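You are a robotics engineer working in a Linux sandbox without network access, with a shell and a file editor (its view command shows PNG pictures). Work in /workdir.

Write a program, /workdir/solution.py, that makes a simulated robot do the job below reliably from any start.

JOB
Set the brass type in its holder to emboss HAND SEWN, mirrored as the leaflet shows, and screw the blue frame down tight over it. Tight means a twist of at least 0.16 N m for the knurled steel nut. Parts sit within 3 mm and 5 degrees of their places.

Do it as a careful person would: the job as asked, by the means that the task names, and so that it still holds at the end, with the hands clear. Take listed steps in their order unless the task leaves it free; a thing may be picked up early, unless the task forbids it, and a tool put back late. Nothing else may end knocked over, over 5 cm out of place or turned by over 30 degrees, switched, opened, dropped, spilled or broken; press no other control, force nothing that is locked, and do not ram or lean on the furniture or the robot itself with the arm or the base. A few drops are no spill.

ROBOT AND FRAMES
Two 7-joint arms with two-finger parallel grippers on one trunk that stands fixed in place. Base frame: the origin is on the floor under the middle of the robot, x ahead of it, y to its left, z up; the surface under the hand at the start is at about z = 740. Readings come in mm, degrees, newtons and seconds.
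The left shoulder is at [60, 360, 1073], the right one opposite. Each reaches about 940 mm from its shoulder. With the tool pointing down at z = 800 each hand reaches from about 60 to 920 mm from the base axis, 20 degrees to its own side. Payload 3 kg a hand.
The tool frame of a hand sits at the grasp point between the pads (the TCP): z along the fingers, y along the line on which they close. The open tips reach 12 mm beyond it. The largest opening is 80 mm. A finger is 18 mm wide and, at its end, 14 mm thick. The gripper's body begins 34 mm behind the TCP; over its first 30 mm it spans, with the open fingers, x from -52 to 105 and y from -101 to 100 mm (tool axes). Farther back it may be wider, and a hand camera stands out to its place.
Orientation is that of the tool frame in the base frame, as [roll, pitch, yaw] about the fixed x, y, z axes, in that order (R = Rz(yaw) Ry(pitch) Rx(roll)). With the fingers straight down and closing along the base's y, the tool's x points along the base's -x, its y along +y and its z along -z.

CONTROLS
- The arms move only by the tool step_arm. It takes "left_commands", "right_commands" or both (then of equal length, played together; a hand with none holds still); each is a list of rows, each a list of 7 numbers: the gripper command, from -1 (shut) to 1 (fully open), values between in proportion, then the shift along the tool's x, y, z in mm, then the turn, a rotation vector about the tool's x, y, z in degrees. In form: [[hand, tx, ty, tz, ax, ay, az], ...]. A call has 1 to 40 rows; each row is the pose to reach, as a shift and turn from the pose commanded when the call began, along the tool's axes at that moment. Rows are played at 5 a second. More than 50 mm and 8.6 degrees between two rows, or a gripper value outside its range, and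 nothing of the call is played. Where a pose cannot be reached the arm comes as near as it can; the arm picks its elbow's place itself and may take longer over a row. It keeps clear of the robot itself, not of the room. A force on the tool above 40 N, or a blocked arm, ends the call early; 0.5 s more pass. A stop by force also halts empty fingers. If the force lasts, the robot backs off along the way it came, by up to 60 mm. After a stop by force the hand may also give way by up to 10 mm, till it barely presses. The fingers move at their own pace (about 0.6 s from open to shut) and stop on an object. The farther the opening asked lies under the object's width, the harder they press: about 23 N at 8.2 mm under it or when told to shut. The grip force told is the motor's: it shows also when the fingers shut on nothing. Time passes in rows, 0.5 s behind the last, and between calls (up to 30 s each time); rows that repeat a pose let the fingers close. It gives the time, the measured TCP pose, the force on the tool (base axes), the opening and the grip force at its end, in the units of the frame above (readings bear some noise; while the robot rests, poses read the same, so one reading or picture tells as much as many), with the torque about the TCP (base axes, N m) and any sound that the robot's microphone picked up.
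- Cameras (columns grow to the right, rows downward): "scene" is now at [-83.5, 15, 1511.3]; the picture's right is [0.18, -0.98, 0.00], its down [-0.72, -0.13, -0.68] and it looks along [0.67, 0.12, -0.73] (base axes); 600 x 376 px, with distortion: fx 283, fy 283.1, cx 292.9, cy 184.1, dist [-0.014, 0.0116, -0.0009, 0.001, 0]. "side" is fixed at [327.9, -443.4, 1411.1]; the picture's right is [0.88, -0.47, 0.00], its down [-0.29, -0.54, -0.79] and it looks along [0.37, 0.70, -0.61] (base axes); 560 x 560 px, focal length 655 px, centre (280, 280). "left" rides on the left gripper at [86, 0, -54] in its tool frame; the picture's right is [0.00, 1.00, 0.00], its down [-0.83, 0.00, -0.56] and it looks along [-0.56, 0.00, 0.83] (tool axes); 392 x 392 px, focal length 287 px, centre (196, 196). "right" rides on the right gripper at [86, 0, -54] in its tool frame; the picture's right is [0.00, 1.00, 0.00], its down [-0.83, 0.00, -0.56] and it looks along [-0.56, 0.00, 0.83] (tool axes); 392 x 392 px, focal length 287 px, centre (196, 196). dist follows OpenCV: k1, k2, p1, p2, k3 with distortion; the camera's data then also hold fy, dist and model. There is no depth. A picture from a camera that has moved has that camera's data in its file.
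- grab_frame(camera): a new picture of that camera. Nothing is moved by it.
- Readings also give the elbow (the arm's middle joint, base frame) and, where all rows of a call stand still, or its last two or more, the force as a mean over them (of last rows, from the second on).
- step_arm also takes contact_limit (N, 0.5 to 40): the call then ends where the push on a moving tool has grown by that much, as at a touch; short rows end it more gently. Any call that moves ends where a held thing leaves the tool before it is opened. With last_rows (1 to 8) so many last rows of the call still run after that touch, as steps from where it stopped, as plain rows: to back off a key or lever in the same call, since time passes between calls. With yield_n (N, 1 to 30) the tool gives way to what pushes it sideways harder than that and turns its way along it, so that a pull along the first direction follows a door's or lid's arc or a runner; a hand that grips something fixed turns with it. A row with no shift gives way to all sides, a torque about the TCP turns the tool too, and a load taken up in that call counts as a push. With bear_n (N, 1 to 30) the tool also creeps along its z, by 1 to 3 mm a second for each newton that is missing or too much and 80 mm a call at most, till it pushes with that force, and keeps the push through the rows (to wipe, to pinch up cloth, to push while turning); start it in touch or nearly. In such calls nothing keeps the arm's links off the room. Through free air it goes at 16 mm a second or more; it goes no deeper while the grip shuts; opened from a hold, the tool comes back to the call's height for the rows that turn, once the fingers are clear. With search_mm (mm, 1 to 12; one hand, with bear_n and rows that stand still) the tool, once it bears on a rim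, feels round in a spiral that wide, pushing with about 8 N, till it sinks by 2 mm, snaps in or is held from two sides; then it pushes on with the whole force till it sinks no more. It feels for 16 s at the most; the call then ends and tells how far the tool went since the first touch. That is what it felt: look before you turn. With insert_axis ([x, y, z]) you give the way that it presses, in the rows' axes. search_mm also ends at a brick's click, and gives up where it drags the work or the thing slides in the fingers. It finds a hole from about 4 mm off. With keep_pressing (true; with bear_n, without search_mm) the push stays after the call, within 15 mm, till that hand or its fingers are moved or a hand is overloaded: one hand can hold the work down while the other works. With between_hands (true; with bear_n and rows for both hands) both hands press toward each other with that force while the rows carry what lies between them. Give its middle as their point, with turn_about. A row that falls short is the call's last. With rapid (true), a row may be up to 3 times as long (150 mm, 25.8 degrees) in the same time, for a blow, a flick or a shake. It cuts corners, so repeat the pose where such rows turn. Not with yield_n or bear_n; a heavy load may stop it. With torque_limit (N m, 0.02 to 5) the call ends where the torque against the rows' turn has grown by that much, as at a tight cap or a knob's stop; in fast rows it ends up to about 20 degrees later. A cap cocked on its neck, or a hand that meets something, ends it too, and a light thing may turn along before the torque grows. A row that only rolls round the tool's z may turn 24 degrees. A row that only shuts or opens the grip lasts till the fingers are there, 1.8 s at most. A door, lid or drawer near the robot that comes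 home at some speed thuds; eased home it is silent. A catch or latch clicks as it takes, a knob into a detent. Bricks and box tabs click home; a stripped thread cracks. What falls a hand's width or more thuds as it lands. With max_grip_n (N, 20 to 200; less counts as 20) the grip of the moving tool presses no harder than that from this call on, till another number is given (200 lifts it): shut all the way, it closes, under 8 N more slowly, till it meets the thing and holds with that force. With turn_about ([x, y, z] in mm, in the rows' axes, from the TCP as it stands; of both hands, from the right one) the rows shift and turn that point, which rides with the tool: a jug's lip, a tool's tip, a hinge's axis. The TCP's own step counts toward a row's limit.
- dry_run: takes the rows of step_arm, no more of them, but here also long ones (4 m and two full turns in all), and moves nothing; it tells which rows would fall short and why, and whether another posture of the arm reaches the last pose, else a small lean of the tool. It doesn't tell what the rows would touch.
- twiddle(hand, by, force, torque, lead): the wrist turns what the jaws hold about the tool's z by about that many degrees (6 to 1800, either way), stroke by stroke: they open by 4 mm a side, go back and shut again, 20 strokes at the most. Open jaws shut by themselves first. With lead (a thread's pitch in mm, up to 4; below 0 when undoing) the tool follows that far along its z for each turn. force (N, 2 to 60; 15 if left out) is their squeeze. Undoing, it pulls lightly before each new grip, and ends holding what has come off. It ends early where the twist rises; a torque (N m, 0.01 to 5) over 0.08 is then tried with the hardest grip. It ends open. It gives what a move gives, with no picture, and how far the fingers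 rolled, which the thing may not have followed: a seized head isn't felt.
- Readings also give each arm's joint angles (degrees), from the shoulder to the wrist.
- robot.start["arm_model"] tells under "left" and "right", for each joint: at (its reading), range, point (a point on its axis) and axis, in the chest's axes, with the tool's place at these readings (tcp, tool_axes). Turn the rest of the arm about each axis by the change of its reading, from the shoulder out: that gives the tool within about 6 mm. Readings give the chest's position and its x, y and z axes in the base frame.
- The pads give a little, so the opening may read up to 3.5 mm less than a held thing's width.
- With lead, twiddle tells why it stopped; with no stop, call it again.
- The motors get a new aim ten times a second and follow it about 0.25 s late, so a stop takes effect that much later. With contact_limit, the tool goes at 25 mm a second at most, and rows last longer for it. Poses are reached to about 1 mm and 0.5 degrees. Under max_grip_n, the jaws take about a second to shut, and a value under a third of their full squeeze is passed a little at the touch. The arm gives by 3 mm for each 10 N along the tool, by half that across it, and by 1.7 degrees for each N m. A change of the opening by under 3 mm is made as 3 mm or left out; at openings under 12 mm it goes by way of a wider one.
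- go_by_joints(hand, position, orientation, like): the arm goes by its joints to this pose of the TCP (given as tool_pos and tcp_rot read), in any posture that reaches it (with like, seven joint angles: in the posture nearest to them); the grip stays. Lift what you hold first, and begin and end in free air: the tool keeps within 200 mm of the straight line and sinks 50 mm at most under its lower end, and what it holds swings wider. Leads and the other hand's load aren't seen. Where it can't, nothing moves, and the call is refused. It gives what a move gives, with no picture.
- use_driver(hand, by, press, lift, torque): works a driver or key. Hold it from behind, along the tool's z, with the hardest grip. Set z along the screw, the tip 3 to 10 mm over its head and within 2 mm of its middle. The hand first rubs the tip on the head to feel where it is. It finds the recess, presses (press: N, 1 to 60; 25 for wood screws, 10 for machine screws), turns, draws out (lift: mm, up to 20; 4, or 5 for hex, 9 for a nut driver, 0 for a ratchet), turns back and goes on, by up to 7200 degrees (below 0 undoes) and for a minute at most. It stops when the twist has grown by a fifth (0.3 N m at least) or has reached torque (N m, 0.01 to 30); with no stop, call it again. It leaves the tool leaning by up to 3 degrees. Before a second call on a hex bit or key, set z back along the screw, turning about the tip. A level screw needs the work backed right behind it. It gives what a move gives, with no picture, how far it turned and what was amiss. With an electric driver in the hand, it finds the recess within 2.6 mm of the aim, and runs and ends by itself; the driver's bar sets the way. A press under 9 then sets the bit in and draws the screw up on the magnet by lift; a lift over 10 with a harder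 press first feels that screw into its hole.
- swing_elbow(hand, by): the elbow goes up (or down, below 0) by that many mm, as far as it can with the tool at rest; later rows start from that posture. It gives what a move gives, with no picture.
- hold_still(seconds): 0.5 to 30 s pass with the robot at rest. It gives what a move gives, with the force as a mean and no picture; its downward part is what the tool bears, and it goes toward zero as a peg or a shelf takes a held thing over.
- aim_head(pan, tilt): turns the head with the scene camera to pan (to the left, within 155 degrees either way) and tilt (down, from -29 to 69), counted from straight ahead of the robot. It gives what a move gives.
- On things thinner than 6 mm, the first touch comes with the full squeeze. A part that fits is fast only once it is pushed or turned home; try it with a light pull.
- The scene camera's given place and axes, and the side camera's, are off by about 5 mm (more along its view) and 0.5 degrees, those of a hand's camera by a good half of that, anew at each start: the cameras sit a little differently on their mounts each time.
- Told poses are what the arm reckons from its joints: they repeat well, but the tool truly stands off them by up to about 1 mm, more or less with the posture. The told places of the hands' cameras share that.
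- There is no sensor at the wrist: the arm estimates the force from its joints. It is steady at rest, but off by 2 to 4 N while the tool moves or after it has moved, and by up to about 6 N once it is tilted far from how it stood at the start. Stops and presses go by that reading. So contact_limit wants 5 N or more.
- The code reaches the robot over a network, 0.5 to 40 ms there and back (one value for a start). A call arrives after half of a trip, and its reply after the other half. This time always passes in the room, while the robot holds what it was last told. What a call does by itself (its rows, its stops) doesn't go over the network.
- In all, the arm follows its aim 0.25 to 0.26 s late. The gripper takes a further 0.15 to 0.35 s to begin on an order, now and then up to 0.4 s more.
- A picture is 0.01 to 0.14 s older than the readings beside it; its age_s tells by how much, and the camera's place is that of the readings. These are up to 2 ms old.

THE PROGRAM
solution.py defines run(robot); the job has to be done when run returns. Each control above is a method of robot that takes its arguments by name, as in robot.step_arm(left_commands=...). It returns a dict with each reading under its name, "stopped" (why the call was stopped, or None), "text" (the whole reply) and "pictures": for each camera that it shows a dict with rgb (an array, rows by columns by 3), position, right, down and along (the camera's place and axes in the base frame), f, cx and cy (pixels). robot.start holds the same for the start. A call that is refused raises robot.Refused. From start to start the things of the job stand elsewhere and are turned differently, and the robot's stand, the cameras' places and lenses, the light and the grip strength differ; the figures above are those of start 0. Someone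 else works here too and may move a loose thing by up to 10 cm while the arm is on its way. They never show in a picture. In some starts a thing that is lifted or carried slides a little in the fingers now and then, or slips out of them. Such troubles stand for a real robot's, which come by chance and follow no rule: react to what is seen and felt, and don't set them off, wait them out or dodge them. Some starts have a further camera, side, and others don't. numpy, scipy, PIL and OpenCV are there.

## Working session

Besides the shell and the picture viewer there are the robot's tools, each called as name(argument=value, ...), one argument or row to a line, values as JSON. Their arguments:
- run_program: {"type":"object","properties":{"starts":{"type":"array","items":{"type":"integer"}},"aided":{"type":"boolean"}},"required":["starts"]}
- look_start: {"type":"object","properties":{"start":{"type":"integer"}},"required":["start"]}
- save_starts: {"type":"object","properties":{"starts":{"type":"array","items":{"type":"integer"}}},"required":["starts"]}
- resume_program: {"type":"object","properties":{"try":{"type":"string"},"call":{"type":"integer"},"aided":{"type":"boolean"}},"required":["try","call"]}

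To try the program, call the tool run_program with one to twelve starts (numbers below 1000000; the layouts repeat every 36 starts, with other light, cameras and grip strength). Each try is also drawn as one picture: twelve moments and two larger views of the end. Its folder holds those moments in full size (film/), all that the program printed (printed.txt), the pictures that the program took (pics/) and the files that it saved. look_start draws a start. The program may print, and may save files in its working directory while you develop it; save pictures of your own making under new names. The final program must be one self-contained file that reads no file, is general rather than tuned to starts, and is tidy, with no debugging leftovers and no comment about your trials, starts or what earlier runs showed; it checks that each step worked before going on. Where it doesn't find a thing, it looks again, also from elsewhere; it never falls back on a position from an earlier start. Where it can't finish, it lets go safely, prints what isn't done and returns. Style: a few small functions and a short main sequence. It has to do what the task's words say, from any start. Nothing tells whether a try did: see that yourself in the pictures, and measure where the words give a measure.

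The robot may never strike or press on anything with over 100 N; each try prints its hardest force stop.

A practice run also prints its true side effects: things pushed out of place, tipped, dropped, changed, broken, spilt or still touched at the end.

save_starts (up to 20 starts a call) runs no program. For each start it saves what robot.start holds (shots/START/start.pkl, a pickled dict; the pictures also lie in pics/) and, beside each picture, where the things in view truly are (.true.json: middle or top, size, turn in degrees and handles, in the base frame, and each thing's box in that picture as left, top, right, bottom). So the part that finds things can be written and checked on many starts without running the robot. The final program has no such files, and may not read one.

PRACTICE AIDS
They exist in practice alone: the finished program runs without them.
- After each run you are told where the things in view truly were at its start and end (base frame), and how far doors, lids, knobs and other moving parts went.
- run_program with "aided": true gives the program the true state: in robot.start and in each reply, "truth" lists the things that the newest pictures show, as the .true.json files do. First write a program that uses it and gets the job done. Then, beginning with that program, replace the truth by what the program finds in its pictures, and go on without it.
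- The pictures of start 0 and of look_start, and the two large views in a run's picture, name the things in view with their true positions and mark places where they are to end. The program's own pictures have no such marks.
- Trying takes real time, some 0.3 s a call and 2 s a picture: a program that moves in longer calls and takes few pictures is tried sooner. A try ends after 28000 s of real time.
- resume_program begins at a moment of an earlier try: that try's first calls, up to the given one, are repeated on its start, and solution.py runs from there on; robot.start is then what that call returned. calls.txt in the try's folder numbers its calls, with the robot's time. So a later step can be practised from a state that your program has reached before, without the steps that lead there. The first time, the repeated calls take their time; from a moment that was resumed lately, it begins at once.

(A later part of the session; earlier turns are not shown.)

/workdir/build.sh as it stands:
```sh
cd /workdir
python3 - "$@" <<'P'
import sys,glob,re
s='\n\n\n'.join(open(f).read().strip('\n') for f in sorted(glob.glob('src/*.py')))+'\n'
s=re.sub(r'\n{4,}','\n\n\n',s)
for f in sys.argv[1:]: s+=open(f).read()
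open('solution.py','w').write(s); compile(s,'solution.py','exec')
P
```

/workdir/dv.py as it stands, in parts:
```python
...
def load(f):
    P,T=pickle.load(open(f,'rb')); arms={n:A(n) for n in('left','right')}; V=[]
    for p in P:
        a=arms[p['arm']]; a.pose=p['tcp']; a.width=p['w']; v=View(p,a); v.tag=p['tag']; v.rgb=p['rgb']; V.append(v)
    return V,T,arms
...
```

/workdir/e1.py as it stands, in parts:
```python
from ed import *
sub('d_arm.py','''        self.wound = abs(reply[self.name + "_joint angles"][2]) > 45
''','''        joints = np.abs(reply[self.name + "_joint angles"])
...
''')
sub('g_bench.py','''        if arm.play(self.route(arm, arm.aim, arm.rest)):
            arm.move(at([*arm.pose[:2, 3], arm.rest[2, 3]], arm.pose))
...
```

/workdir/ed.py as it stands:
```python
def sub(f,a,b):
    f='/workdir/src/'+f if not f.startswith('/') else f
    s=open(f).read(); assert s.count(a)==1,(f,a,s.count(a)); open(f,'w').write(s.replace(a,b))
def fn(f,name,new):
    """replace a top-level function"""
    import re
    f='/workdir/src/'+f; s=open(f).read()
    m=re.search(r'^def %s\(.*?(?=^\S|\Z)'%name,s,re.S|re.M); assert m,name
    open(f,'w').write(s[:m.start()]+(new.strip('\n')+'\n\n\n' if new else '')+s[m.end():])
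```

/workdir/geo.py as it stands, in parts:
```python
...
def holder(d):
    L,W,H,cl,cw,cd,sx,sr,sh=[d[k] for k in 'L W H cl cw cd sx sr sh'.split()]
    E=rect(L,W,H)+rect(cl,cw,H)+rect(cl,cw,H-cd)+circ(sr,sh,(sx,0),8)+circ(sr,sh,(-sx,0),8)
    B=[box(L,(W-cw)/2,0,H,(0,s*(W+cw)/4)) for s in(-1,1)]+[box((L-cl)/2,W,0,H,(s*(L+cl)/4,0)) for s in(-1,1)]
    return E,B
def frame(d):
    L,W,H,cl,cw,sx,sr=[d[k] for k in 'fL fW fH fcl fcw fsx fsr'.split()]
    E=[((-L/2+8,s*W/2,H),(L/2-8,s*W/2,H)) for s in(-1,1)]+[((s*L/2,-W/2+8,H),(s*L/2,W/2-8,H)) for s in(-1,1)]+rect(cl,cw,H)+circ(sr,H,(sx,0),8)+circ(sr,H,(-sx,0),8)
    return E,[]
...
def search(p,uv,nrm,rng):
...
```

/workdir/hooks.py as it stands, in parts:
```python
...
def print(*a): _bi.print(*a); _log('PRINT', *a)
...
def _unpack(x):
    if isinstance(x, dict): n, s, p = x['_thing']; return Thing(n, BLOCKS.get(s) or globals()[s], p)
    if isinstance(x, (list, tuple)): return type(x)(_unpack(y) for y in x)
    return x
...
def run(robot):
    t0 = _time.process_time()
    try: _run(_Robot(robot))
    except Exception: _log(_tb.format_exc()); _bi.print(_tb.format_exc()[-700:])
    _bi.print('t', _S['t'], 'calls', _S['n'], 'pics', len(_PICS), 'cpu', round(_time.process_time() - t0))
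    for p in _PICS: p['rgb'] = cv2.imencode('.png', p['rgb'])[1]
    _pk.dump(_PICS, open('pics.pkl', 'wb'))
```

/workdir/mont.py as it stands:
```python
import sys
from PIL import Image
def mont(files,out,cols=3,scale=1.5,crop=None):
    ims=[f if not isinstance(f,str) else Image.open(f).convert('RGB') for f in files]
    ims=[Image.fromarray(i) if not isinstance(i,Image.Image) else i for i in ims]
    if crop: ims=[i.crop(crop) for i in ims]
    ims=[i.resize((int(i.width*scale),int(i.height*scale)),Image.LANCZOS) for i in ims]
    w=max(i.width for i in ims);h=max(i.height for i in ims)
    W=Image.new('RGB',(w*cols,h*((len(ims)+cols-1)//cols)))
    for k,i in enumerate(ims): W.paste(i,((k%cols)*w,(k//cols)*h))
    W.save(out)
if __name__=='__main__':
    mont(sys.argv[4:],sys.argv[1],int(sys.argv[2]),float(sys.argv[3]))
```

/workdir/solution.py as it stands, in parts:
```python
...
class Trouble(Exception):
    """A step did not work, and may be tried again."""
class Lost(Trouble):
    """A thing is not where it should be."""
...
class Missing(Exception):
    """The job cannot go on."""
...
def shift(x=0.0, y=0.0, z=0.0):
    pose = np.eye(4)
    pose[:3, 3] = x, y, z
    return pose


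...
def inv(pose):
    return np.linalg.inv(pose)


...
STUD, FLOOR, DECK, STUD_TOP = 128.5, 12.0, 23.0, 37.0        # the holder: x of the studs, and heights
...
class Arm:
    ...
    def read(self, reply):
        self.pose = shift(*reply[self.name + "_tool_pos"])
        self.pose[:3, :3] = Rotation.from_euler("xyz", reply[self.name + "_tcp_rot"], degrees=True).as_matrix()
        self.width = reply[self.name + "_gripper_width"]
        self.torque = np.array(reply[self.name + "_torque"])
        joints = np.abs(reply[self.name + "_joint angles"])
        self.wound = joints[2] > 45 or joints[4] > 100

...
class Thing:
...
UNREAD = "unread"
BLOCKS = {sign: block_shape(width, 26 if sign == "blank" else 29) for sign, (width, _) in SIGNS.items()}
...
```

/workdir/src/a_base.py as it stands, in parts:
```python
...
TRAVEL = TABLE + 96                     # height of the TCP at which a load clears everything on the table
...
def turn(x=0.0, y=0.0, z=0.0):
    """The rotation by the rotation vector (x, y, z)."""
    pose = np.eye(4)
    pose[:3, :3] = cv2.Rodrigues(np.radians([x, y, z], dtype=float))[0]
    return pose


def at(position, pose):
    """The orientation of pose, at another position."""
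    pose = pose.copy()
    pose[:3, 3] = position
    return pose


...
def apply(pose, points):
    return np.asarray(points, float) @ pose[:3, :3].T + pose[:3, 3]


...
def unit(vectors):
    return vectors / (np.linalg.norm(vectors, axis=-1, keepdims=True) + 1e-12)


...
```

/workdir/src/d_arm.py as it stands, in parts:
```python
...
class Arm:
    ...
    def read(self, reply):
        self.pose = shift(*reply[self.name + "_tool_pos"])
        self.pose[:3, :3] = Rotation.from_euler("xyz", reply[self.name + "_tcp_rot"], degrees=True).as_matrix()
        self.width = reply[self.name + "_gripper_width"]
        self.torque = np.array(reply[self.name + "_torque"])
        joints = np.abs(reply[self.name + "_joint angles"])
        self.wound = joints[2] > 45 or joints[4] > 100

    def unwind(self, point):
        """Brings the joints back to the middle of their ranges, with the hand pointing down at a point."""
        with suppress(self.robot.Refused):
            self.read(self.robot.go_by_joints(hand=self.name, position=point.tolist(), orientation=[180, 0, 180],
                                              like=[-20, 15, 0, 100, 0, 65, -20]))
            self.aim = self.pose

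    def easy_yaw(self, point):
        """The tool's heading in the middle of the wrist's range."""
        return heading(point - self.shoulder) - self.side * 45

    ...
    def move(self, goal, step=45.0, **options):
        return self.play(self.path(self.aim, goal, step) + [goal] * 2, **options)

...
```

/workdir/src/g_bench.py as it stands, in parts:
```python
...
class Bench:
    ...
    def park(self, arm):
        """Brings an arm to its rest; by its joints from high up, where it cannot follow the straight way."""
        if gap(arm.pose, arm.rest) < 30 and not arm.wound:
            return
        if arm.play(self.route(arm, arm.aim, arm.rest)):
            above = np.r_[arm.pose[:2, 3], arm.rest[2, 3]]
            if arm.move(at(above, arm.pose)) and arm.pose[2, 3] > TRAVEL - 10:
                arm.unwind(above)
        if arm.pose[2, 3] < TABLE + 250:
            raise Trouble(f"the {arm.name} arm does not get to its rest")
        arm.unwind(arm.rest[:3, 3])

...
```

resume_program(
  try="034_start273",
  call=349,
  aided=true,
)

```text
start 273: the program ran to its end; ended at 721 s after 61 calls; force stops 0; side effects: none; picture: runs/036_start273/film.png
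truly, at the start (base frame, mm): type holder middle [675.0, 208.0, 758.0], turned -83.0 degrees; diamond type block middle [694.0, 522.0, 764.0], turned 2.0 degrees; letter n type block middle [663.0, 581.0, 756.0], turned -176.0 degrees; letter w type block middle [425.0, 455.0, 756.0], turned 5.0 degrees; letter e type block middle [451.0, 94.0, 756.0], turned -1.0 degrees; letter s type block middle [741.0, 412.0, 756.0], turned 75.0 degrees; blank space block middle [405.0, 361.0, 753.0], turned 113.0 degrees; letter d type block middle [488.0, -146.0, 749.0], turned -50.0 degrees; letter n type block middle [396.0, 247.0, 756.0], turned -76.0 degrees; letter a type block middle [841.0, -46.0, 756.0], turned 137.0 degrees; letter h type block middle [374.0, 452.0, 756.0], turned 49.0 degrees; diamond type block middle [640.0, -75.0, 764.0], turned -178.0 degrees; blue clamp frame middle [523.0, 218.0, 756.0], turned -100.0 degrees; knurled steel nut middle [770.0, -134.0, 745.0], turned -4.0 degrees; knurled steel nut middle [402.0, 17.0, 745.0], turned 12.0 degrees; letter t type block middle [563.0, -47.0, 764.0], turned -92.0 degrees
truly, at the end (base frame, mm): type holder middle [675.0, 208.0, 758.0], turned -83.0 degrees; diamond type block middle [638.0, 119.0, 768.0], turned -83.0 degrees; letter n type block middle [632.0, 171.0, 768.0], turned 97.0 degrees; letter w type block middle [622.0, 252.0, 768.0], turned -83.0 degrees; letter e type block middle [624.0, 232.0, 768.0], turned -83.0 degrees; letter s type block middle [626.0, 216.0, 768.0], turned -83.0 degrees; blank space block middle [628.0, 202.0, 765.0], turned 97.0 degrees; letter d type block middle [629.0, 187.0, 768.0], turned -83.0 degrees; letter n type block middle [620.0, 272.0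, 768.0], turned -83.0 degrees; letter a type block middle [634.0, 153.0, 768.0], turned -83.0 degrees; letter h type block middle [636.0, 135.0, 768.0], turned -83.0 degrees; diamond type block middle [618.0, 288.0, 768.0], turned 97.0 degrees; blue clamp frame middle [523.0, 218.0, 756.0], turned -100.0 degrees; knurled steel nut middle [770.0, -134.0, 745.0], turned -4.0 degrees; knurled steel nut middle [402.0, 17.0, 745.0], turned 12.0 degrees; bare handle rod middle [565.0, -520.0, 860.0], turned -90.0 degrees
Stopped, as test over. Not in place: frame, nut, nut
t 721.2 calls 410 pics 11 cpu 14
```

```bash
cd /workdir; grep " j " runs/036_start273/log.txt | cut -c1-150 | sed -n 5,22p; cat > mkx.py <<'E'
import base64,pickle,subprocess,numpy as np
P=pickle.load(open('runs/034_start273/pics.pkl','rb'))[94]
pts,pose=P['fits'][0]; tcp=P['tcp']
z269=base64.b64encode(open('runs/034_start269/state12.z','rb').read()); z273=base64.b64encode(open('runs/034_start273/staten349.z','rb').read())
open('/tmp/x.py','w').write('''
_ns2=next_step; _FIRST=[1]
def next_step(bench):
    if _FIRST:
        _FIRST.pop(); arm=bench.left; is269=arm.pose[0,3]>600
        st=_pk.loads(_zl.decompress(_b64.b64decode(%r if is269 else %r)))
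        vars(bench).update({a:_unpack(b) for a,b in st['bench'].items()}); _S['stop']=len(bench.fitted)+1
        for a,d in zip(bench.arms,st['arms']): a.lens,a.balance=d['lens'],d['balance']
        arm.opening=0.0
        if is269:
            frame,bench.frame=bench.frame,None; frame.pose=bench.holder.pose@shift(z=DECK+9); raise Lost(frame,'test slip')
        bench.spots=[]; pose=np.array(%r); pts=np.array(%r)
        shape=next(v for v in BLOCKS.values() if v.points.shape==pts.shape and np.allclose(v.points,pts,atol=0.01))
        arm.load=Thing(UNREAD,shape,pose); arm.grip=inv(pose)@shift(z=-50)@np.array(%r); raise Trouble('test short')
    if len(bench.fitted)>=_S['stop']: raise Missing('test over')
    _ns2(bench)
'''%(z269,z273,pose.tolist(),pts.round(3).tolist(),tcp.tolist()))
subprocess.run(['bash','build.sh','hooks.py','/tmp/x.py'])
E
python3 mkx.py; python3 -c "import ast;ast.parse(open('solution.py').read())"
```

```text
 633.8 #360     . l 2  [702.5 597.5 752.9] F [-0.4  0.   0.9] Tz 0.24 w 14.0 42.9 j [-21  50   0  92   0  38 -59]  
 638.5 #361     . l 21  [369.2  85.9 766.4] F [-1.3 -0.5 -0.5] Tz 0.21 w 14.0 42.3 j [ 13  23  21 149 -38  13 -86]  
 639.2 #362     . l 1  [369.3  86.1 766.3] F [-1.4 -0.6 -0.5] Tz 0.21 w 14.0 43.3 j [ 13  23  21 149 -38  13 -86]  
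 642.1 #363     . l 13 {'contact_limit': 7} [367.9  85.3 752.7] F [-0.2  0.9  0.5] Tz 0.19 w 14.0 43.1 j [ 17  25  16 148 -42  11 -82] stopped in row 
 643.5 #364     . l 2  [367.9  85.3 752.7] F [-0.2  0.7  0.7] Tz 0.19 w 26.0 0.1 j [ 17  25  16 148 -42  11 -82]  
 645.0 #365     . l 5  [367.8  85.6 797.5] F [-1.3  0.2 -1.4] Tz -0.02 w 26.0 0.0 j [  7  17  28 151 -31  16 -91]  
 648.2 #367      . l 13  [355.7  52.1 836. ] F [-0.5  1.3 -0.1] Tz 0.06 w 79.9 0.1 j [ 15  10  29 151 -14  21 -29]  
 649.7 #369      . l 5  [399.8 125.8 835.7] F [-1.2 -0.5 -0.7] Tz 0.08 w 79.9 0.0 j [  6   8  27 154 -10  19 -44]  
 658.1 #372    . l 17  [ 620.9  580.9 1077.5] F [-1.3  0.1  0.1] Tz 0.1 w 79.9 0.1 j [-23  10   2 105   0  66 -21]  
 663.9 #379     . l 20  [367.4  85.9 806.7] F [-0.9 -1.7 -0.9] Tz 0.22 w 23.0 0.0 j [-74 -24 124 156 -14   5  92]  
 667.0 #381     . l 9 {'contact_limit': 12} [365.9  84.5 756.3] F [-2.1 -1.6 -0.7] Tz 0.15 w 23.0 0.1 j [-86 -33 138 154 -11  -2  93]  
 668.3 #382     . l 2  [365.8  84.5 756.3] F [-2.4 -1.4 -0.7] Tz 0.15 w 14.0 43.4 j [-86 -33 138 154 -11  -2  93]  
 672.7 #383     . l 19  [408.1 168.4 780.9] F [ 2.3  1.5 -1.3] Tz -0.07 w 14.0 43.2 j [-130  -43  141  124   60   92    4]  
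 675.2 #384     . l 13 {'contact_limit': 7} [409.1 168.1 770. ] F [ 2.4  1.4 -0.3] Tz -0.1 w 14.0 43.2 j [-130  -45  142  123   61   92    3] stopped 
 676.5 #385     . l 2  [409.1 168.1 770. ] F [ 2.3  1.5 -0.1] Tz -0.1 w 26.0 0.1 j [-130  -45  142  123   61   92    3]  
 678.1 #386     . l 5  [409.1 168.5 814.6] F [ 1.5  2.2 -0.9] Tz -0.17 w 26.0 0.0 j [-127  -39  137  126   58   93    6]  
 682.0 #387      . l 16  [ 621.9  580.  1078.5] F [0.  0.1 0. ] Tz 0.09 w 26.0 0.1 j [-144  -20  115  105   19   68  -34]  
 690.4 #390      . l 18  [392.5 126.7 834.8] F [-1.6  0.3  0.4] Tz 0.17 w 79.7 0.0 j [ 10   7  24 155  -8  19 -33]  
```

resume_program(
  try="034_start269",
  call=387,
  aided=true,
)

```text
start 269: the program ran to its end; ended at 739 s after 38 calls; force stops 0; side effects: none; picture: runs/037_start269/film.png
truly, at the start (base frame, mm): type holder middle [774.0, 152.0, 758.0], turned -91.0 degrees; diamond type block middle [475.0, 505.0, 756.0], turned -140.0 degrees; letter n type block middle [824.0, 335.0, 756.0], turned 175.0 degrees; letter w type block middle [913.0, 429.0, 756.0], turned 106.0 degrees; letter e type block middle [889.0, -110.0, 756.0], turned 47.0 degrees; letter s type block middle [523.0, 491.0, 756.0], turned 125.0 degrees; blank space block middle [425.0, 303.0, 753.0], turned -63.0 degrees; letter d type block middle [601.0, -223.0, 756.0], turned -7.0 degrees; letter n type block middle [698.0, 392.0, 764.0], turned 83.0 degrees; letter a type block middle [505.0, -66.0, 756.0], turned -32.0 degrees; letter h type block middle [515.0, 361.0, 756.0], turned 13.0 degrees; diamond type block middle [837.0, -64.0, 756.0], turned 16.0 degrees; blue clamp frame middle [592.0, 161.0, 756.0], turned -86.0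 degrees; knurled steel nut middle [508.0, 220.0, 745.0], turned 110.0 degrees; knurled steel nut middle [770.0, -182.0, 750.0], turned -45.0 degrees; letter m type block middle [619.0, -95.0, 764.0], turned -93.0 degrees
truly, at the end (base frame, mm): type holder middle [774.0, 152.0, 758.0], turned -91.0 degrees; letter n type block middle [727.0, 222.0, 768.0], turned 89.0 degrees; letter w type block middle [727.0, 202.0, 768.0], turned -91.0 degrees; letter e type block middle [727.0, 181.0, 768.0], turned -91.0 degrees; letter s type block middle [726.0, 166.0, 768.0], turned -91.0 degrees; blank space block middle [726.0, 152.0, 765.0], turned -91.0 degrees; letter d type block middle [726.0, 137.0, 768.0], turned -91.0 degrees; letter n type block middle [726.0, 120.0, 768.0], turned 89.0 degrees; letter a type block middle [726.0, 102.0, 768.0], turned -91.0 degrees; letter h type block middle [725.0, 84.0, 768.0], turned -91.0 degrees; diamond type block middle [725.0, 67.0, 768.0], turned 89.0 degrees; blue clamp frame middle [726.0, 153.0, 765.0], turned -91.0 degrees; knurled steel nut middle [508.0, 220.0, 745.0], turned 110.0 degrees; knurled steel nut middle [770.0, -182.0, 750.0], turned -45.0 degrees; bare handle rod middle [665.0, -570.0, 860.0], turned -90.0 degrees; yellow bead middle [655.0, -435.0, 757.0], turned 90.0 degrees
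Setting right: test slip
Setting right: the fingers did not shut on the frame
Stopped, as test over. Not in place: nut, nut
t 739.4 calls 38 pics 9 cpu 6
```

resume_program(
  try="034_start273",
  call=378,
  aided=true,
)

```text
start 273: the program ran to its end; ended at 718 s after 93 calls; force stops 0; side effects: ty sort0 is still touched; picture: runs/038_start273/film.png
truly, at the start (base frame, mm): type holder middle [675.0, 208.0, 758.0], turned -83.0 degrees; diamond type block middle [694.0, 522.0, 764.0], turned 2.0 degrees; letter n type block middle [663.0, 581.0, 756.0], turned -176.0 degrees; letter w type block middle [425.0, 455.0, 756.0], turned 5.0 degrees; letter e type block middle [451.0, 94.0, 756.0], turned -1.0 degrees; letter s type block middle [741.0, 412.0, 756.0], turned 75.0 degrees; blank space block middle [405.0, 361.0, 753.0], turned 113.0 degrees; letter d type block middle [488.0, -146.0, 749.0], turned -50.0 degrees; letter n type block middle [396.0, 247.0, 756.0], turned -76.0 degrees; letter a type block middle [841.0, -46.0, 756.0], turned 137.0 degrees; letter h type block middle [374.0, 452.0, 756.0], turned 49.0 degrees; diamond type block middle [640.0, -75.0, 764.0], turned -178.0 degrees; blue clamp frame middle [523.0, 218.0, 756.0], turned -100.0 degrees; knurled steel nut middle [770.0, -134.0, 745.0], turned -4.0 degrees; knurled steel nut middle [402.0, 17.0, 745.0], turned 12.0 degrees; letter t type block middle [563.0, -47.0, 764.0], turned -92.0 degrees
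truly, at the end (base frame, mm): type holder middle [675.0, 208.0, 758.0], turned -83.0 degrees; diamond type block middle [428.0, 239.0, 950.0], turned -59.0 degrees; letter n type block middle [632.0, 171.0, 768.0], turned 97.0 degrees; letter w type block middle [622.0, 252.0, 768.0], turned -83.0 degrees; letter e type block middle [624.0, 232.0, 768.0], turned -83.0 degrees; letter s type block middle [626.0, 216.0, 768.0], turned -83.0 degrees; blank space block middle [628.0, 202.0, 765.0], turned 97.0 degrees; letter d type block middle [629.0, 187.0, 768.0], turned -83.0 degrees; letter n type block middle [620.0, 272.0, 768.0], turned -83.0 degrees; letter a type block middle [634.0, 153.0, 768.0], turned -83.0 degrees; letter h type block middle [636.0, 135.0, 768.0], turned -83.0 degrees; diamond type block middle [618.0, 288.0, 768.0], turned 97.0 degrees; blue clamp frame middle [523.0, 218.0, 756.0], turned -100.0 degrees; knurled steel nut middle [770.0, -134.0, 745.0], turned -4.0 degrees; knurled steel nut middle [402.0, 17.0, 745.0], turned 12.0 degrees; frame rest middle [523.0, 218.0, 747.0], turned -100.0 degrees
Setting right: test short
Setting right: the left arm does not get to its rest
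Setting right: the left arm does not get to its rest
Setting right: the left arm does not get to its rest
Setting right: the left arm does not get to its rest
Setting right: the left arm does not get to its rest
Setting right: the left arm does not get to its rest
Setting right: the left arm does not get to its rest
Setting right: the left arm does not get to its rest
Setting right: the left arm does not get to its rest
Setting right: the left arm does not get to its rest
Setting right: the left arm does not get to its rest
Setting right: the left arm does not get to its rest
Setting right: the left arm does not get to its rest
Setting right: the left arm does not get to its rest
Setting right: the left arm does not get to its rest
Setting right: the left arm does not get to its rest
Setting right: the left arm does not get to its rest
Setting right: the left arm does not get to its rest
Setting right: the left arm does not get to its rest
Setting right: the left arm does not get to its rest
Setting right: the left arm does not get to its rest
Setting right: the left arm does not get to its rest
Setting right: the left arm does not get to its rest
Setting right: the left arm does not get to its rest
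Setting right: the left arm does not get to its rest
Setting right: the left arm does not get to its rest
Setting right: the left arm does not get to its rest
Setting right: the left arm does not get to its rest
Setting right: the left arm does not get to its rest
Stopped, as it went wrong time and again. Not in place: diamond, frame, nut, nut
t 717.8 calls 93 pics 0 cpu 4
```

```bash
cd /workdir; head -24 runs/038_start273/log.txt | cut -c1-260; echo; grep -n "did not shut" -B12 runs/037_start269/log.txt | cut -c1-250
```

```text
   0.0 #0  PRINT Setting right: test short
   0.0 #0  recover  test short
   0.0 #0   put_aside  left
 668.9 #1    . l 17  [387.6 134.4 840.9] F [-0.1 -0.6 -1.7] Tz 0.06 w 13.4 43.5 j [ 14  26  24 123 164 -33 -89]  
 669.6 #2    . l 8  [386.4 134.5 849.3] F [-0.6  0.1 -2.6] Tz 0.03 w 13.4 42.8 j [ 13  24  25 124 164 -33 -89]  
 669.6 #2    REFUSED go_by_joints it found no way there; nothing moved
 669.6 #3  PRINT Setting right: the left arm does not get to its rest
 669.6 #3  recover  the left arm does not get to its rest
 669.6 #3   put_aside  left
 670.5 #4    . l 15  [389.4 142.7 854.1] F [-1.2 -0.5 -2.7] Tz 0.06 w 13.4 43.0 j [ 11  23  26 125 165 -33 -92]  
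 671.2 #5    . l 8  [388.4 143.4 861.4] F [-1.   1.2 -2.2] Tz 0.06 w 13.4 42.4 j [  9  22  28 126 165 -33 -92]  
 671.2 #5    REFUSED go_by_joints it found no way there; nothing moved
 671.2 #6  PRINT Setting right: the left arm does not get to its rest
 671.2 #6  recover  the left arm does not get to its rest
 671.2 #6   put_aside  left
 672.1 #7    . l 15  [391.4 150.9 867.6] F [-0.2  0.3 -1.9] Tz 0.08 w 13.4 42.5 j [  7  21  29 127 165 -33 -93]  
 672.8 #8    . l 7  [390.3 151.5 871.5] F [-0.7 -0.2 -1.9] Tz 0.03 w 13.4 43.4 j [  6  20  30 127 165 -33 -93]  
 672.8 #8    REFUSED go_by_joints it found no way there; nothing moved
 672.8 #9  PRINT Setting right: the left arm does not get to its rest
 672.8 #9  recover  the left arm does not get to its rest
 672.8 #9   put_aside  left
 673.7 #10    . l 14  [394.3 160.  876.3] F [-0.3  0.  -1.8] Tz 0.1 w 13.4 43.1 j [  3  19  31 128 165 -32 -95]  
 674.4 #11    . l 7  [392.9 160.6 880.2] F [-0.7  0.3 -1.9] Tz -0.02 w 13.4 42.9 j [  2  18  33 128 165 -33 -95]  
 674.4 #11    REFUSED go_by_joints it found no way there; nothing moved

10- 679.9 #6    . l 8  [ 689.3  347.7 1010.5] F [-0.8  0.8 -1.9] Tz 0.09 w 79.6 0.0 j [ -7  17   9 105  -3  58 -59]  
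11- 679.9 #7    pic 1
12- 679.9 #7   look_over -> ( )
13- 679.9 #7   find_fallen_frame ( )
14- 679.9 #7   find_fallen_frame -> frame<[727.2 152.4  25. ] y-91.0 t9.8>
15- 679.9 #7  set_frame 
16- 679.9 #8   take  frame<[727.2 152.4  25. ] y-91.0 t9.8> G(left <[725.3 166.5  37.1] y89.0 t170.2> o56)
17- 685.9 #9    . l 13  [725.2 165.9 827. ] F [ 0.9 -0.3 -2.3] Tz 0.04 w 55.8 0.0 j [  6  41  11 101 -18  31 -62]  
18- 685.9 #10    pic 2
19- 685.9 #10      fit <[727.1 152.2  25. ] y-91.0 t9.8> met 0.68 moved [ 0.2 -0.1  0. ] [-0. -0. -0.] [('blank sp', [726.0, 152.0, 765.0], -91.0, 0), ('blue cla', [726.0, 152.0, 765.0], -91.0, 0)]
20- 688.9 #11    . l 8 {'contact_limit': 12} [725.4 166.6 776.8] F [ 0.1  0.1 -1.2] Tz 0.11 w 55.8 0.0 j [  7  47  10  98 -20  27 -61]  
21- 694.6 #12    . l 2  [722.3 166.7 776.5] F [-8.8  1.1  1.7] Tz 0.16 w 47.6 20.6 j [  7  46  10  99 -20  28 -61]  
22: 694.6 #12  PRINT Setting right: the fingers did not shut on the frame
23: 694.6 #12  recover  the fingers did not shut on the frame
```

```bash
cd /workdir; grep " j " runs/038_start273/log.txt | tail -3 | cut -c1-160; grep -h "REFUSED" runs/0[23][0-7]*/log.txt | cut -c12-100 | sed 's/^[0-9 ]*//' | sort | uniq -c; python3 - <<'E'
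import pickle,numpy as np
s=pickle.load(open('shots/0/start.pkl','rb'))
m=s['arm_model']['left']
np.set_printoptions(precision=1,suppress=True)
for k,v in m.items(): print(k,np.array(v).round(1).tolist())
E
grep -h " j \[" runs/0[23][0-4]*/log.txt | python3 -c "
import sys,re,numpy as np
J=np.array([np.array(re.search(r' j \[([^\]]*)\]',l).group(1).split(),float) for l in sys.stdin])
print(np.histogram(J[:,5],[-40,-20,-10,0,5,10,15,20,30,200])[0]); print(len(J))
k=J[:,5]<0; print(np.histogram(abs(J[k,4]),[0,30,60,90,120,180])[0])"; cat dv.py | head -30
```

```text
 716.3 #89   . l 5  [423.1 238.9 963.2] F [-1.3 -0.3 -2.4] Tz -0.09 w 13.4 43.0 j [ -73   10   96  134  165  -33 -114]  
 717.1 #91  . l 11  [424.2 242.2 963.9] F [-1.4 -0.8 -2.6] Tz 0.08 w 13.4 43.3 j [ -75   10   98  135  164  -33 -114]  
 717.8 #92  . l 5  [424.2 242.  966.3] F [-1.6 -0.5 -3. ] Tz -0.05 w 13.4 42.8 j [ -76   11   99  134  164  -33 -114]  
      1 REFUSED step_arm row 1 steps farther than a row can; nothing moved
at [-11.3, -42.9, -0.8, 156.2, -0.6, 66.7, -11.7]
range [[-164.0, 164.0], [-99.0, 99.0], [-164.0, 164.0], [6.0, 174.0], [-164.0, 164.0], [-33.0, 179.0], [-209.0, 119.0]]
point [[60.0, 360.0, 0.0], [60.0, 360.0, 0.0], [-150.9, 317.8, 231.5], [-91.9, 330.7, 287.6], [285.3, 409.3, 211.3], [285.3, 409.3, 211.3], [371.5, 427.1, 104.3]]
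axis [[0.0, 0.0, -1.0], [-0.2, 1.0, 0.0], [0.7, 0.1, -0.7], [-0.2, 1.0, -0.0], [-0.9, -0.2, 0.4], [-0.2, 1.0, 0.0], [-0.0, 0.0, 1.0]]
[   24    14    46    77   174   614  1019  4617 18481]
25066
[51 12  9  0 12]
"""offline helpers"""
import pickle,glob,time,os,sys
from types import SimpleNamespace as NS
from mont import mont
for f in ['a_base','b_view','c_shapes','e_find','f_parts']:
    if os.path.exists(f'/workdir/src/{f}.py'): exec(compile(open(f'/workdir/src/{f}.py').read(),f'src/{f}.py','exec'))
np.set_printoptions(precision=2,suppress=True,linewidth=170)
class A:
    def __init__(s,n): s.name=n; s.lens=np.eye(4); s.balance=None
def load(f):
    P,T=pickle.load(open(f,'rb')); arms={n:A(n) for n in('left','right')}; V=[]
    for p in P:
        a=arms[p['arm']]; a.pose=p['tcp']; a.width=p['w']; v=View(p,a); v.tag=p['tag']; v.rgb=p['rgb']; V.append(v)
    return V,T,arms
def classes(v):
    im=np.zeros(v.free.shape+(3,),np.uint8)
    for m,c in((v.table,(0,90,0)),(v.grey,(170,170,170)),(v.blue,(0,0,255)),(v.wood,(200,0,0)),(v.brass,(255,230,0)),(v.dark,(90,0,90))): im[m]=c
    im[v.free==0]//=3
    return im
def overlay(v,items,K=4,size=100,centre=None,reach=2):
    im=cv2.resize(v.rgb,None,fx=K,fy=K,interpolation=cv2.INTER_CUBIC)
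    for shape,pose in items:
        pts,_,off,st=find_edges(shape,pose,v,reach)
        for u,o,s in zip(v.project(pts),off,st): cv2.circle(im,tuple(int(a) for a in (u+.5)*K),1+(K>4),(0,255,255) if s*np.exp(-o*o)>.4 else (255,0,0),-1)
    if size is None: return im
    c=v.project(apply(items[0][1],[0,0,12]) if centre is None else centre); c=np.clip(c,size/2,392-size/2).astype(int)
    return im[(c[1]-size//2)*K:(c[1]+size//2)*K,(c[0]-size//2)*K:(c[0]+size//2)*K]
RUNS=sorted(glob.glob('/workdir/runs/01[2-4]_start*/data.pkl'))
def loadrun(d):
    P=pickle.load(open(d+'/pics.pkl','rb')); arms={n:A(n) for n in('left','right')}; V=[]Traceback (most recent call last):
  File "<stdin>", line 5, in <module>
numpy._core._exceptions._UFuncOutputCastingError: Cannot cast ufunc 'multiply' output from dtype('float64') to dtype('bool') with casting rule 'same_kind'
```

```bash
cd /workdir; cat > kin.py <<'E'
import pickle,numpy as np
from scipy.spatial.transform import Rotation as R
from scipy.optimize import least_squares
s=pickle.load(open('shots/0/start.pkl','rb'))
def fk(q,side='left'):
    m=s['arm_model'][side]; T=np.eye(4)
    for a,p,d in zip(m['axis'],m['point'],np.array(q)-m['at']):
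        M=np.eye(4); M[:3,:3]=R.from_rotvec(np.array(a)/np.linalg.norm(a)*np.radians(d)).as_matrix(); M[:3,3]=np.array(p)-M[:3,:3]@p; T=T@M
    E=np.eye(4); E[:3,:3]=np.array(m['tool_axes']).T; E[:3,3]=m['tcp']; T=T@E; T[:3,3]+=s['chest position']; return T
E
python3 - <<'E'
from kin import *
np.set_printoptions(precision=2,suppress=True)
print(s['arm_model']['left'].keys())
q=np.array([13,24,25,124,164,-33,-89.]); T=fk(q); print(T)
like=np.array([-20,15,0,100,0,65,-20.])
def ik(G,like):
    f=lambda q:np.r_[(fk(q)[:3,3]-G[:3,3]),200*R.from_matrix(fk(q)[:3,:3]@G[:3,:3].T).as_rotvec(),0.02*(q-like)]
    return least_squares(f,like).x
def judge(G):
    g=ik(G,like); P=np.array([fk(q+(g-q)*t)[:3,3] for t in np.linspace(0,1,41)])
    a,b=P[0],P[-1]; d=b-a; t=np.clip((P-a)@d/(d@d+1e-9),0,1); off=np.linalg.norm(P-a-t[:,None]*d,axis=1).max()
    return g.round(), round(off), round(min(a[2],b[2])-P[:,2].min())
D=np.diag([-1.,1,-1,1])
for name,p,O in (('rest',[620,580,1080],D),('above',[386,134,1080],D),('same',T[:3,3],T),('same up',T[:3,3]+[0,0,150],T),('down here',T[:3,3]+[0,0,30],D)):
    G=O.copy(); G[:3,3]=p; print(name,*judge(G))
E
```

```text
dict_keys(['at', 'range', 'point', 'axis', 'slides', 'tcp', 'tool_axes'])
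[[ -0.75  -0.67   0.02 391.15]
 [ -0.67   0.75  -0.04 135.79]
 [  0.01  -0.04  -1.   853.05]
 [  0.     0.     0.     1.  ]]
rest [-21.   9.  -1. 106.   0.  65. -22.] 240 0
above [  4. -31.  28. 144.  15.  64.  22.] 184 0
same [ 10.   2.  24. 158.   2.  19.  74.] 135 1
same up [ -2. -26.  36. 152.  22.  50.  59.] 153 0
down here [  5.  -4.  30. 156.   4.  27.  31.] 135 0
```

```bash
cd /workdir; cp solution.py /tmp/sol_keep.py; cat > solution.py <<'E'
import numpy as np
def run(robot):
    s=robot.start; p=np.array(s['left_tool_pos']); o=list(s['left_tcp_rot']); like=[-20,15,0,100,0,65,-20]
    print(p,o)
    C=[('rest',[620,580,1080],[180,0,180]),('above',[p[0],p[1],1080],[180,0,180]),('above same',[p[0],p[1],1080],o),('up150',p+[0,0,150],o),('up60',p+[0,0,60],o),('same',p,o),('downhere',p+[0,0,30],[180,0,180]),('out',p+[120,0,100],o)]
    for n,q,r in C:
        try:
            a=robot.go_by_joints(hand='left',position=[float(x) for x in q],orientation=r,like=like); print(n,'OK',a['left_joint angles'],a['left_tool_pos'],a['stopped'],a['time']); break
        except robot.Refused as e: print(n,e)
E
```

```text
(no output)
```

resume_program(
  try="034_start273",
  call=378,
)

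```text
start 273: the program ran to its end; ended at 668 s after 8 calls; force stops 0; side effects: ty sort0 is still touched; picture: runs/039_start273/film.png
truly, at the start (base frame, mm): type holder middle [675.0, 208.0, 758.0], turned -83.0 degrees; diamond type block middle [694.0, 522.0, 764.0], turned 2.0 degrees; letter n type block middle [663.0, 581.0, 756.0], turned -176.0 degrees; letter w type block middle [425.0, 455.0, 756.0], turned 5.0 degrees; letter e type block middle [451.0, 94.0, 756.0], turned -1.0 degrees; letter s type block middle [741.0, 412.0, 756.0], turned 75.0 degrees; blank space block middle [405.0, 361.0, 753.0], turned 113.0 degrees; letter d type block middle [488.0, -146.0, 749.0], turned -50.0 degrees; letter n type block middle [396.0, 247.0, 756.0], turned -76.0 degrees; letter a type block middle [841.0, -46.0, 756.0], turned 137.0 degrees; letter h type block middle [374.0, 452.0, 756.0], turned 49.0 degrees; diamond type block middle [640.0, -75.0, 764.0], turned -178.0 degrees; blue clamp frame middle [523.0, 218.0, 756.0], turned -100.0 degrees; knurled steel nut middle [770.0, -134.0, 745.0], turned -4.0 degrees; knurled steel nut middle [402.0, 17.0, 745.0], turned 12.0 degrees; letter t type block middle [563.0, -47.0, 764.0], turned -92.0 degrees
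truly, at the end (base frame, mm): type holder middle [675.0, 208.0, 758.0], turned -83.0 degrees; diamond type block middle [384.0, 125.0, 818.0], turned -48.0 degrees; letter n type block middle [632.0, 171.0, 768.0], turned 97.0 degrees; letter w type block middle [622.0, 252.0, 768.0], turned -83.0 degrees; letter e type block middle [624.0, 232.0, 768.0], turned -83.0 degrees; letter s type block middle [626.0, 216.0, 768.0], turned -83.0 degrees; blank space block middle [628.0, 202.0, 765.0], turned 97.0 degrees; letter d type block middle [629.0, 187.0, 768.0], turned -83.0 degrees; letter n type block middle [620.0, 272.0, 768.0], turned -83.0 degrees; letter a type block middle [634.0, 153.0, 768.0], turned -83.0 degrees; letter h type block middle [636.0, 135.0, 768.0], turned -83.0 degrees; diamond type block middle [618.0, 288.0, 768.0], turned 97.0 degrees; blue clamp frame middle [523.0, 218.0, 756.0], turned -100.0 degrees; knurled steel nut middle [770.0, -134.0, 745.0], turned -4.0 degrees; knurled steel nut middle [402.0, 17.0, 745.0], turned 12.0 degrees; frame rest middle [523.0, 218.0, 747.0], turned -100.0 degrees
[385.1 126.9 835.2] [-179.0, -1.5, -138.1]
rest it found no way there; nothing moved
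above it found no way there; nothing moved
above same it found no way there; nothing moved
up150 it found no way there; nothing moved
up60 it found no way there; nothing moved
same it found no way there; nothing moved
downhere it found no way there; nothing moved
out it found no way there; nothing moved
```

```bash
cd /workdir; cat > solution.py <<'E'
import numpy as np
from scipy.spatial.transform import Rotation as R
def run(robot):
    s=robot.start; like=[-20,15,0,100,0,65,-20]
    for k in range(3):
        p=np.array(s['left_tool_pos']); M=R.from_euler('xyz',s['left_tcp_rot'],degrees=True).as_matrix()
        d=M.T@(p-207*M[:,2]-np.array(s['left_elbow'])); d/=np.linalg.norm(d); ax=np.cross([0,0,1],d); ang=np.degrees(np.arccos(d[2])); ax/=np.linalg.norm(ax)
        print('angle',ang,s['left_joint angles'])
        s=robot.step_arm(left_commands=[[-1,0,0,0,*(ax*a).tolist()] for a in (4,8,12,12)])
        p=np.array(s['left_tool_pos']); o=list(s['left_tcp_rot']); print(p,o,s['left_joint angles'])
        C=[('rest',[620,580,1080],[180,0,180]),('above',[p[0],p[1],1080],[180,0,180]),('above same',[p[0],p[1],1080],o),('up150',p+[0,0,150],o),('same',p,o),('downhere',p+[0,0,30],[180,0,180])]
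        for n,q,r in C:
            try:
                a=robot.go_by_joints(hand='left',position=[float(x) for x in q],orientation=r,like=like); print(n,'OK',a['left_joint angles'],a['left_tool_pos'],a['stopped'],a['time']); return
            except robot.Refused as e: print(n,'no',end='; ')
E
```

```text
(no output)
```

resume_program(
  try="034_start273",
  call=378,
  aided=true,
)

```text
start 273: the program ran to its end; ended at 675 s after 14 calls; force stops 0; side effects: ty sort0 is still touched; picture: runs/040_start273/film.png
truly, at the start (base frame, mm): type holder middle [675.0, 208.0, 758.0], turned -83.0 degrees; diamond type block middle [694.0, 522.0, 764.0], turned 2.0 degrees; letter n type block middle [663.0, 581.0, 756.0], turned -176.0 degrees; letter w type block middle [425.0, 455.0, 756.0], turned 5.0 degrees; letter e type block middle [451.0, 94.0, 756.0], turned -1.0 degrees; letter s type block middle [741.0, 412.0, 756.0], turned 75.0 degrees; blank space block middle [405.0, 361.0, 753.0], turned 113.0 degrees; letter d type block middle [488.0, -146.0, 749.0], turned -50.0 degrees; letter n type block middle [396.0, 247.0, 756.0], turned -76.0 degrees; letter a type block middle [841.0, -46.0, 756.0], turned 137.0 degrees; letter h type block middle [374.0, 452.0, 756.0], turned 49.0 degrees; diamond type block middle [640.0, -75.0, 764.0], turned -178.0 degrees; blue clamp frame middle [523.0, 218.0, 756.0], turned -100.0 degrees; knurled steel nut middle [770.0, -134.0, 745.0], turned -4.0 degrees; knurled steel nut middle [402.0, 17.0, 745.0], turned 12.0 degrees; letter t type block middle [563.0, -47.0, 764.0], turned -92.0 degrees
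truly, at the end (base frame, mm): type holder middle [675.0, 208.0, 758.0], turned -83.0 degrees; diamond type block middle [384.0, 127.0, 848.0], turned -89.0 degrees; letter n type block middle [632.0, 171.0, 768.0], turned 97.0 degrees; letter w type block middle [622.0, 252.0, 768.0], turned -83.0 degrees; letter e type block middle [624.0, 232.0, 768.0], turned -83.0 degrees; letter s type block middle [626.0, 216.0, 768.0], turned -83.0 degrees; blank space block middle [628.0, 202.0, 765.0], turned 97.0 degrees; letter d type block middle [629.0, 187.0, 768.0], turned -83.0 degrees; letter n type block middle [620.0, 272.0, 768.0], turned -83.0 degrees; letter a type block middle [634.0, 153.0, 768.0], turned -83.0 degrees; letter h type block middle [636.0, 135.0, 768.0], turned -83.0 degrees; diamond type block middle [618.0, 288.0, 768.0], turned 97.0 degrees; blue clamp frame middle [523.0, 218.0, 756.0], turned -100.0 degrees; knurled steel nut middle [770.0, -134.0, 745.0], turned -4.0 degrees; knurled steel nut middle [402.0, 17.0, 745.0], turned 12.0 degrees; frame rest middle [523.0, 218.0, 747.0], turned -100.0 degrees
angle 33.6285829473213 [16.0, 27.0, 23.4, 122.8, 163.7, -32.6, -87.4]
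[384.7 127.1 835.1] [-167.4, -0.7, -137.8] [13.0, 19.7, 24.8, 132.1, 164.4, -18.2, -87.7]
rest no; above no; above same no; up150 no; same no; downhere no; angle 17.92019922137392 [13.0, 19.7, 24.8, 132.1, 164.4, -18.2, -87.7]
[385.  126.9 835.2] [-155.3, 1.1, -137.5] [23.0, 11.8, 16.7, 142.6, 155.1, -1.6, -74.4]
rest no; above no; above same no; up150 no; same no; downhere OK [33.2, -0.5, 2.4, 156.5, 0.2, 24.0, 35.7] [384.9, 127.1, 865.7] None 675.2
```

```bash
cd /workdir; cat > e2.py <<'E'
from ed import *
sub('d_arm.py','''        joints = np.abs(reply[self.name + "_joint angles"])
        self.wound = joints[2] > 45 or joints[4] > 100
''','''        self.elbow, self.joints = reply[self.name + "_elbow"], reply[self.name + "_joint angles"]
        self.wound = abs(self.joints[2]) > 45 or abs(self.joints[4]) > 100
''')
sub('d_arm.py','''    def easy_yaw(self, point):''','''    def free_wrist(self):
        """Brings a hand that is bent backward in line with its forearm, and unwinds the arm where it is."""
        axis = unit(np.cross(apply(inv(self.pose), self.elbow), [0, 0, 1]))
        self.move(self.pose @ turn(*axis * max(0, -self.joints[5])))
        self.unwind(self.pose[:3, 3] + [0, 0, 30])

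    def easy_yaw(self, point):''')
sub('g_bench.py','''            above = np.r_[arm.pose[:2, 3], arm.rest[2, 3]]
            if arm.move(at(above, arm.pose)) and arm.pose[2, 3] > TRAVEL - 10:
                arm.unwind(above)
''','''            if arm.move(at([*arm.pose[:2, 3], arm.rest[2, 3]], arm.pose)) and arm.pose[2, 3] > TRAVEL - 10:
                arm.free_wrist()
''')
E
python3 e2.py; grep -n "def turn" -A6 src/a_base.py; grep -n "def unit" -A3 src/a_base.py; python3 - <<'E'
import numpy as np
# elbow in tool frame e; forearm dir d = flange - e = (0,0,-207)-e ; axis = z x d = -z x e = e x z
e=np.array([10,50,-400.]); print(np.cross([0,0,1],np.array([0,0,-207])-e), np.cross(e,[0,0,1]))
E
python3 mkx.py
```

```text
52:def turn(x=0.0, y=0.0, z=0.0):
53-    """The rotation by the rotation vector (x, y, z)."""
54-    pose = np.eye(4)
55-    pose[:3, :3] = cv2.Rodrigues(np.radians([x, y, z], dtype=float))[0]
56-    return pose
57-
58-
78:def unit(vectors):
79-    return vectors / (np.linalg.norm(vectors, axis=-1, keepdims=True) + 1e-12)
80-
81-
[ 50. -10.   0.] [ 50. -10.   0.]
```

resume_program(
  try="034_start273",
  call=378,
  aided=true,
)

```text
start 273: the program ran to its end; ended at 770 s after 55 calls; force stops 0; side effects: none; picture: runs/041_start273/film.png
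truly, at the start (base frame, mm): type holder middle [675.0, 208.0, 758.0], turned -83.0 degrees; diamond type block middle [694.0, 522.0, 764.0], turned 2.0 degrees; letter n type block middle [663.0, 581.0, 756.0], turned -176.0 degrees; letter w type block middle [425.0, 455.0, 756.0], turned 5.0 degrees; letter e type block middle [451.0, 94.0, 756.0], turned -1.0 degrees; letter s type block middle [741.0, 412.0, 756.0], turned 75.0 degrees; blank space block middle [405.0, 361.0, 753.0], turned 113.0 degrees; letter d type block middle [488.0, -146.0, 749.0], turned -50.0 degrees; letter n type block middle [396.0, 247.0, 756.0], turned -76.0 degrees; letter a type block middle [841.0, -46.0, 756.0], turned 137.0 degrees; letter h type block middle [374.0, 452.0, 756.0], turned 49.0 degrees; diamond type block middle [640.0, -75.0, 764.0], turned -178.0 degrees; blue clamp frame middle [523.0, 218.0, 756.0], turned -100.0 degrees; knurled steel nut middle [770.0, -134.0, 745.0], turned -4.0 degrees; knurled steel nut middle [402.0, 17.0, 745.0], turned 12.0 degrees; letter t type block middle [563.0, -47.0, 764.0], turned -92.0 degrees
truly, at the end (base frame, mm): type holder middle [675.0, 208.0, 758.0], turned -83.0 degrees; diamond type block middle [637.0, 118.0, 768.0], turned -84.0 degrees; letter n type block middle [632.0, 171.0, 768.0], turned 97.0 degrees; letter w type block middle [622.0, 252.0, 768.0], turned -83.0 degrees; letter e type block middle [624.0, 232.0, 768.0], turned -83.0 degrees; letter s type block middle [626.0, 216.0, 768.0], turned -83.0 degrees; blank space block middle [628.0, 202.0, 765.0], turned 97.0 degrees; letter d type block middle [629.0, 187.0, 768.0], turned -83.0 degrees; letter n type block middle [620.0, 272.0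, 768.0], turned -83.0 degrees; letter a type block middle [634.0, 153.0, 768.0], turned -83.0 degrees; letter h type block middle [636.0, 135.0, 768.0], turned -83.0 degrees; diamond type block middle [618.0, 288.0, 768.0], turned 97.0 degrees; blue clamp frame middle [523.0, 218.0, 756.0], turned -100.0 degrees; knurled steel nut middle [770.0, -134.0, 745.0], turned -4.0 degrees; knurled steel nut middle [402.0, 17.0, 745.0], turned 12.0 degrees; bare handle rod middle [565.0, -520.0, 860.0], turned -90.0 degrees
Setting right: test short
Setting right: the left arm does not get to its rest
Stopped, as test over. Not in place: frame, nut, nut
t 770.1 calls 55 pics 9 cpu 9
```

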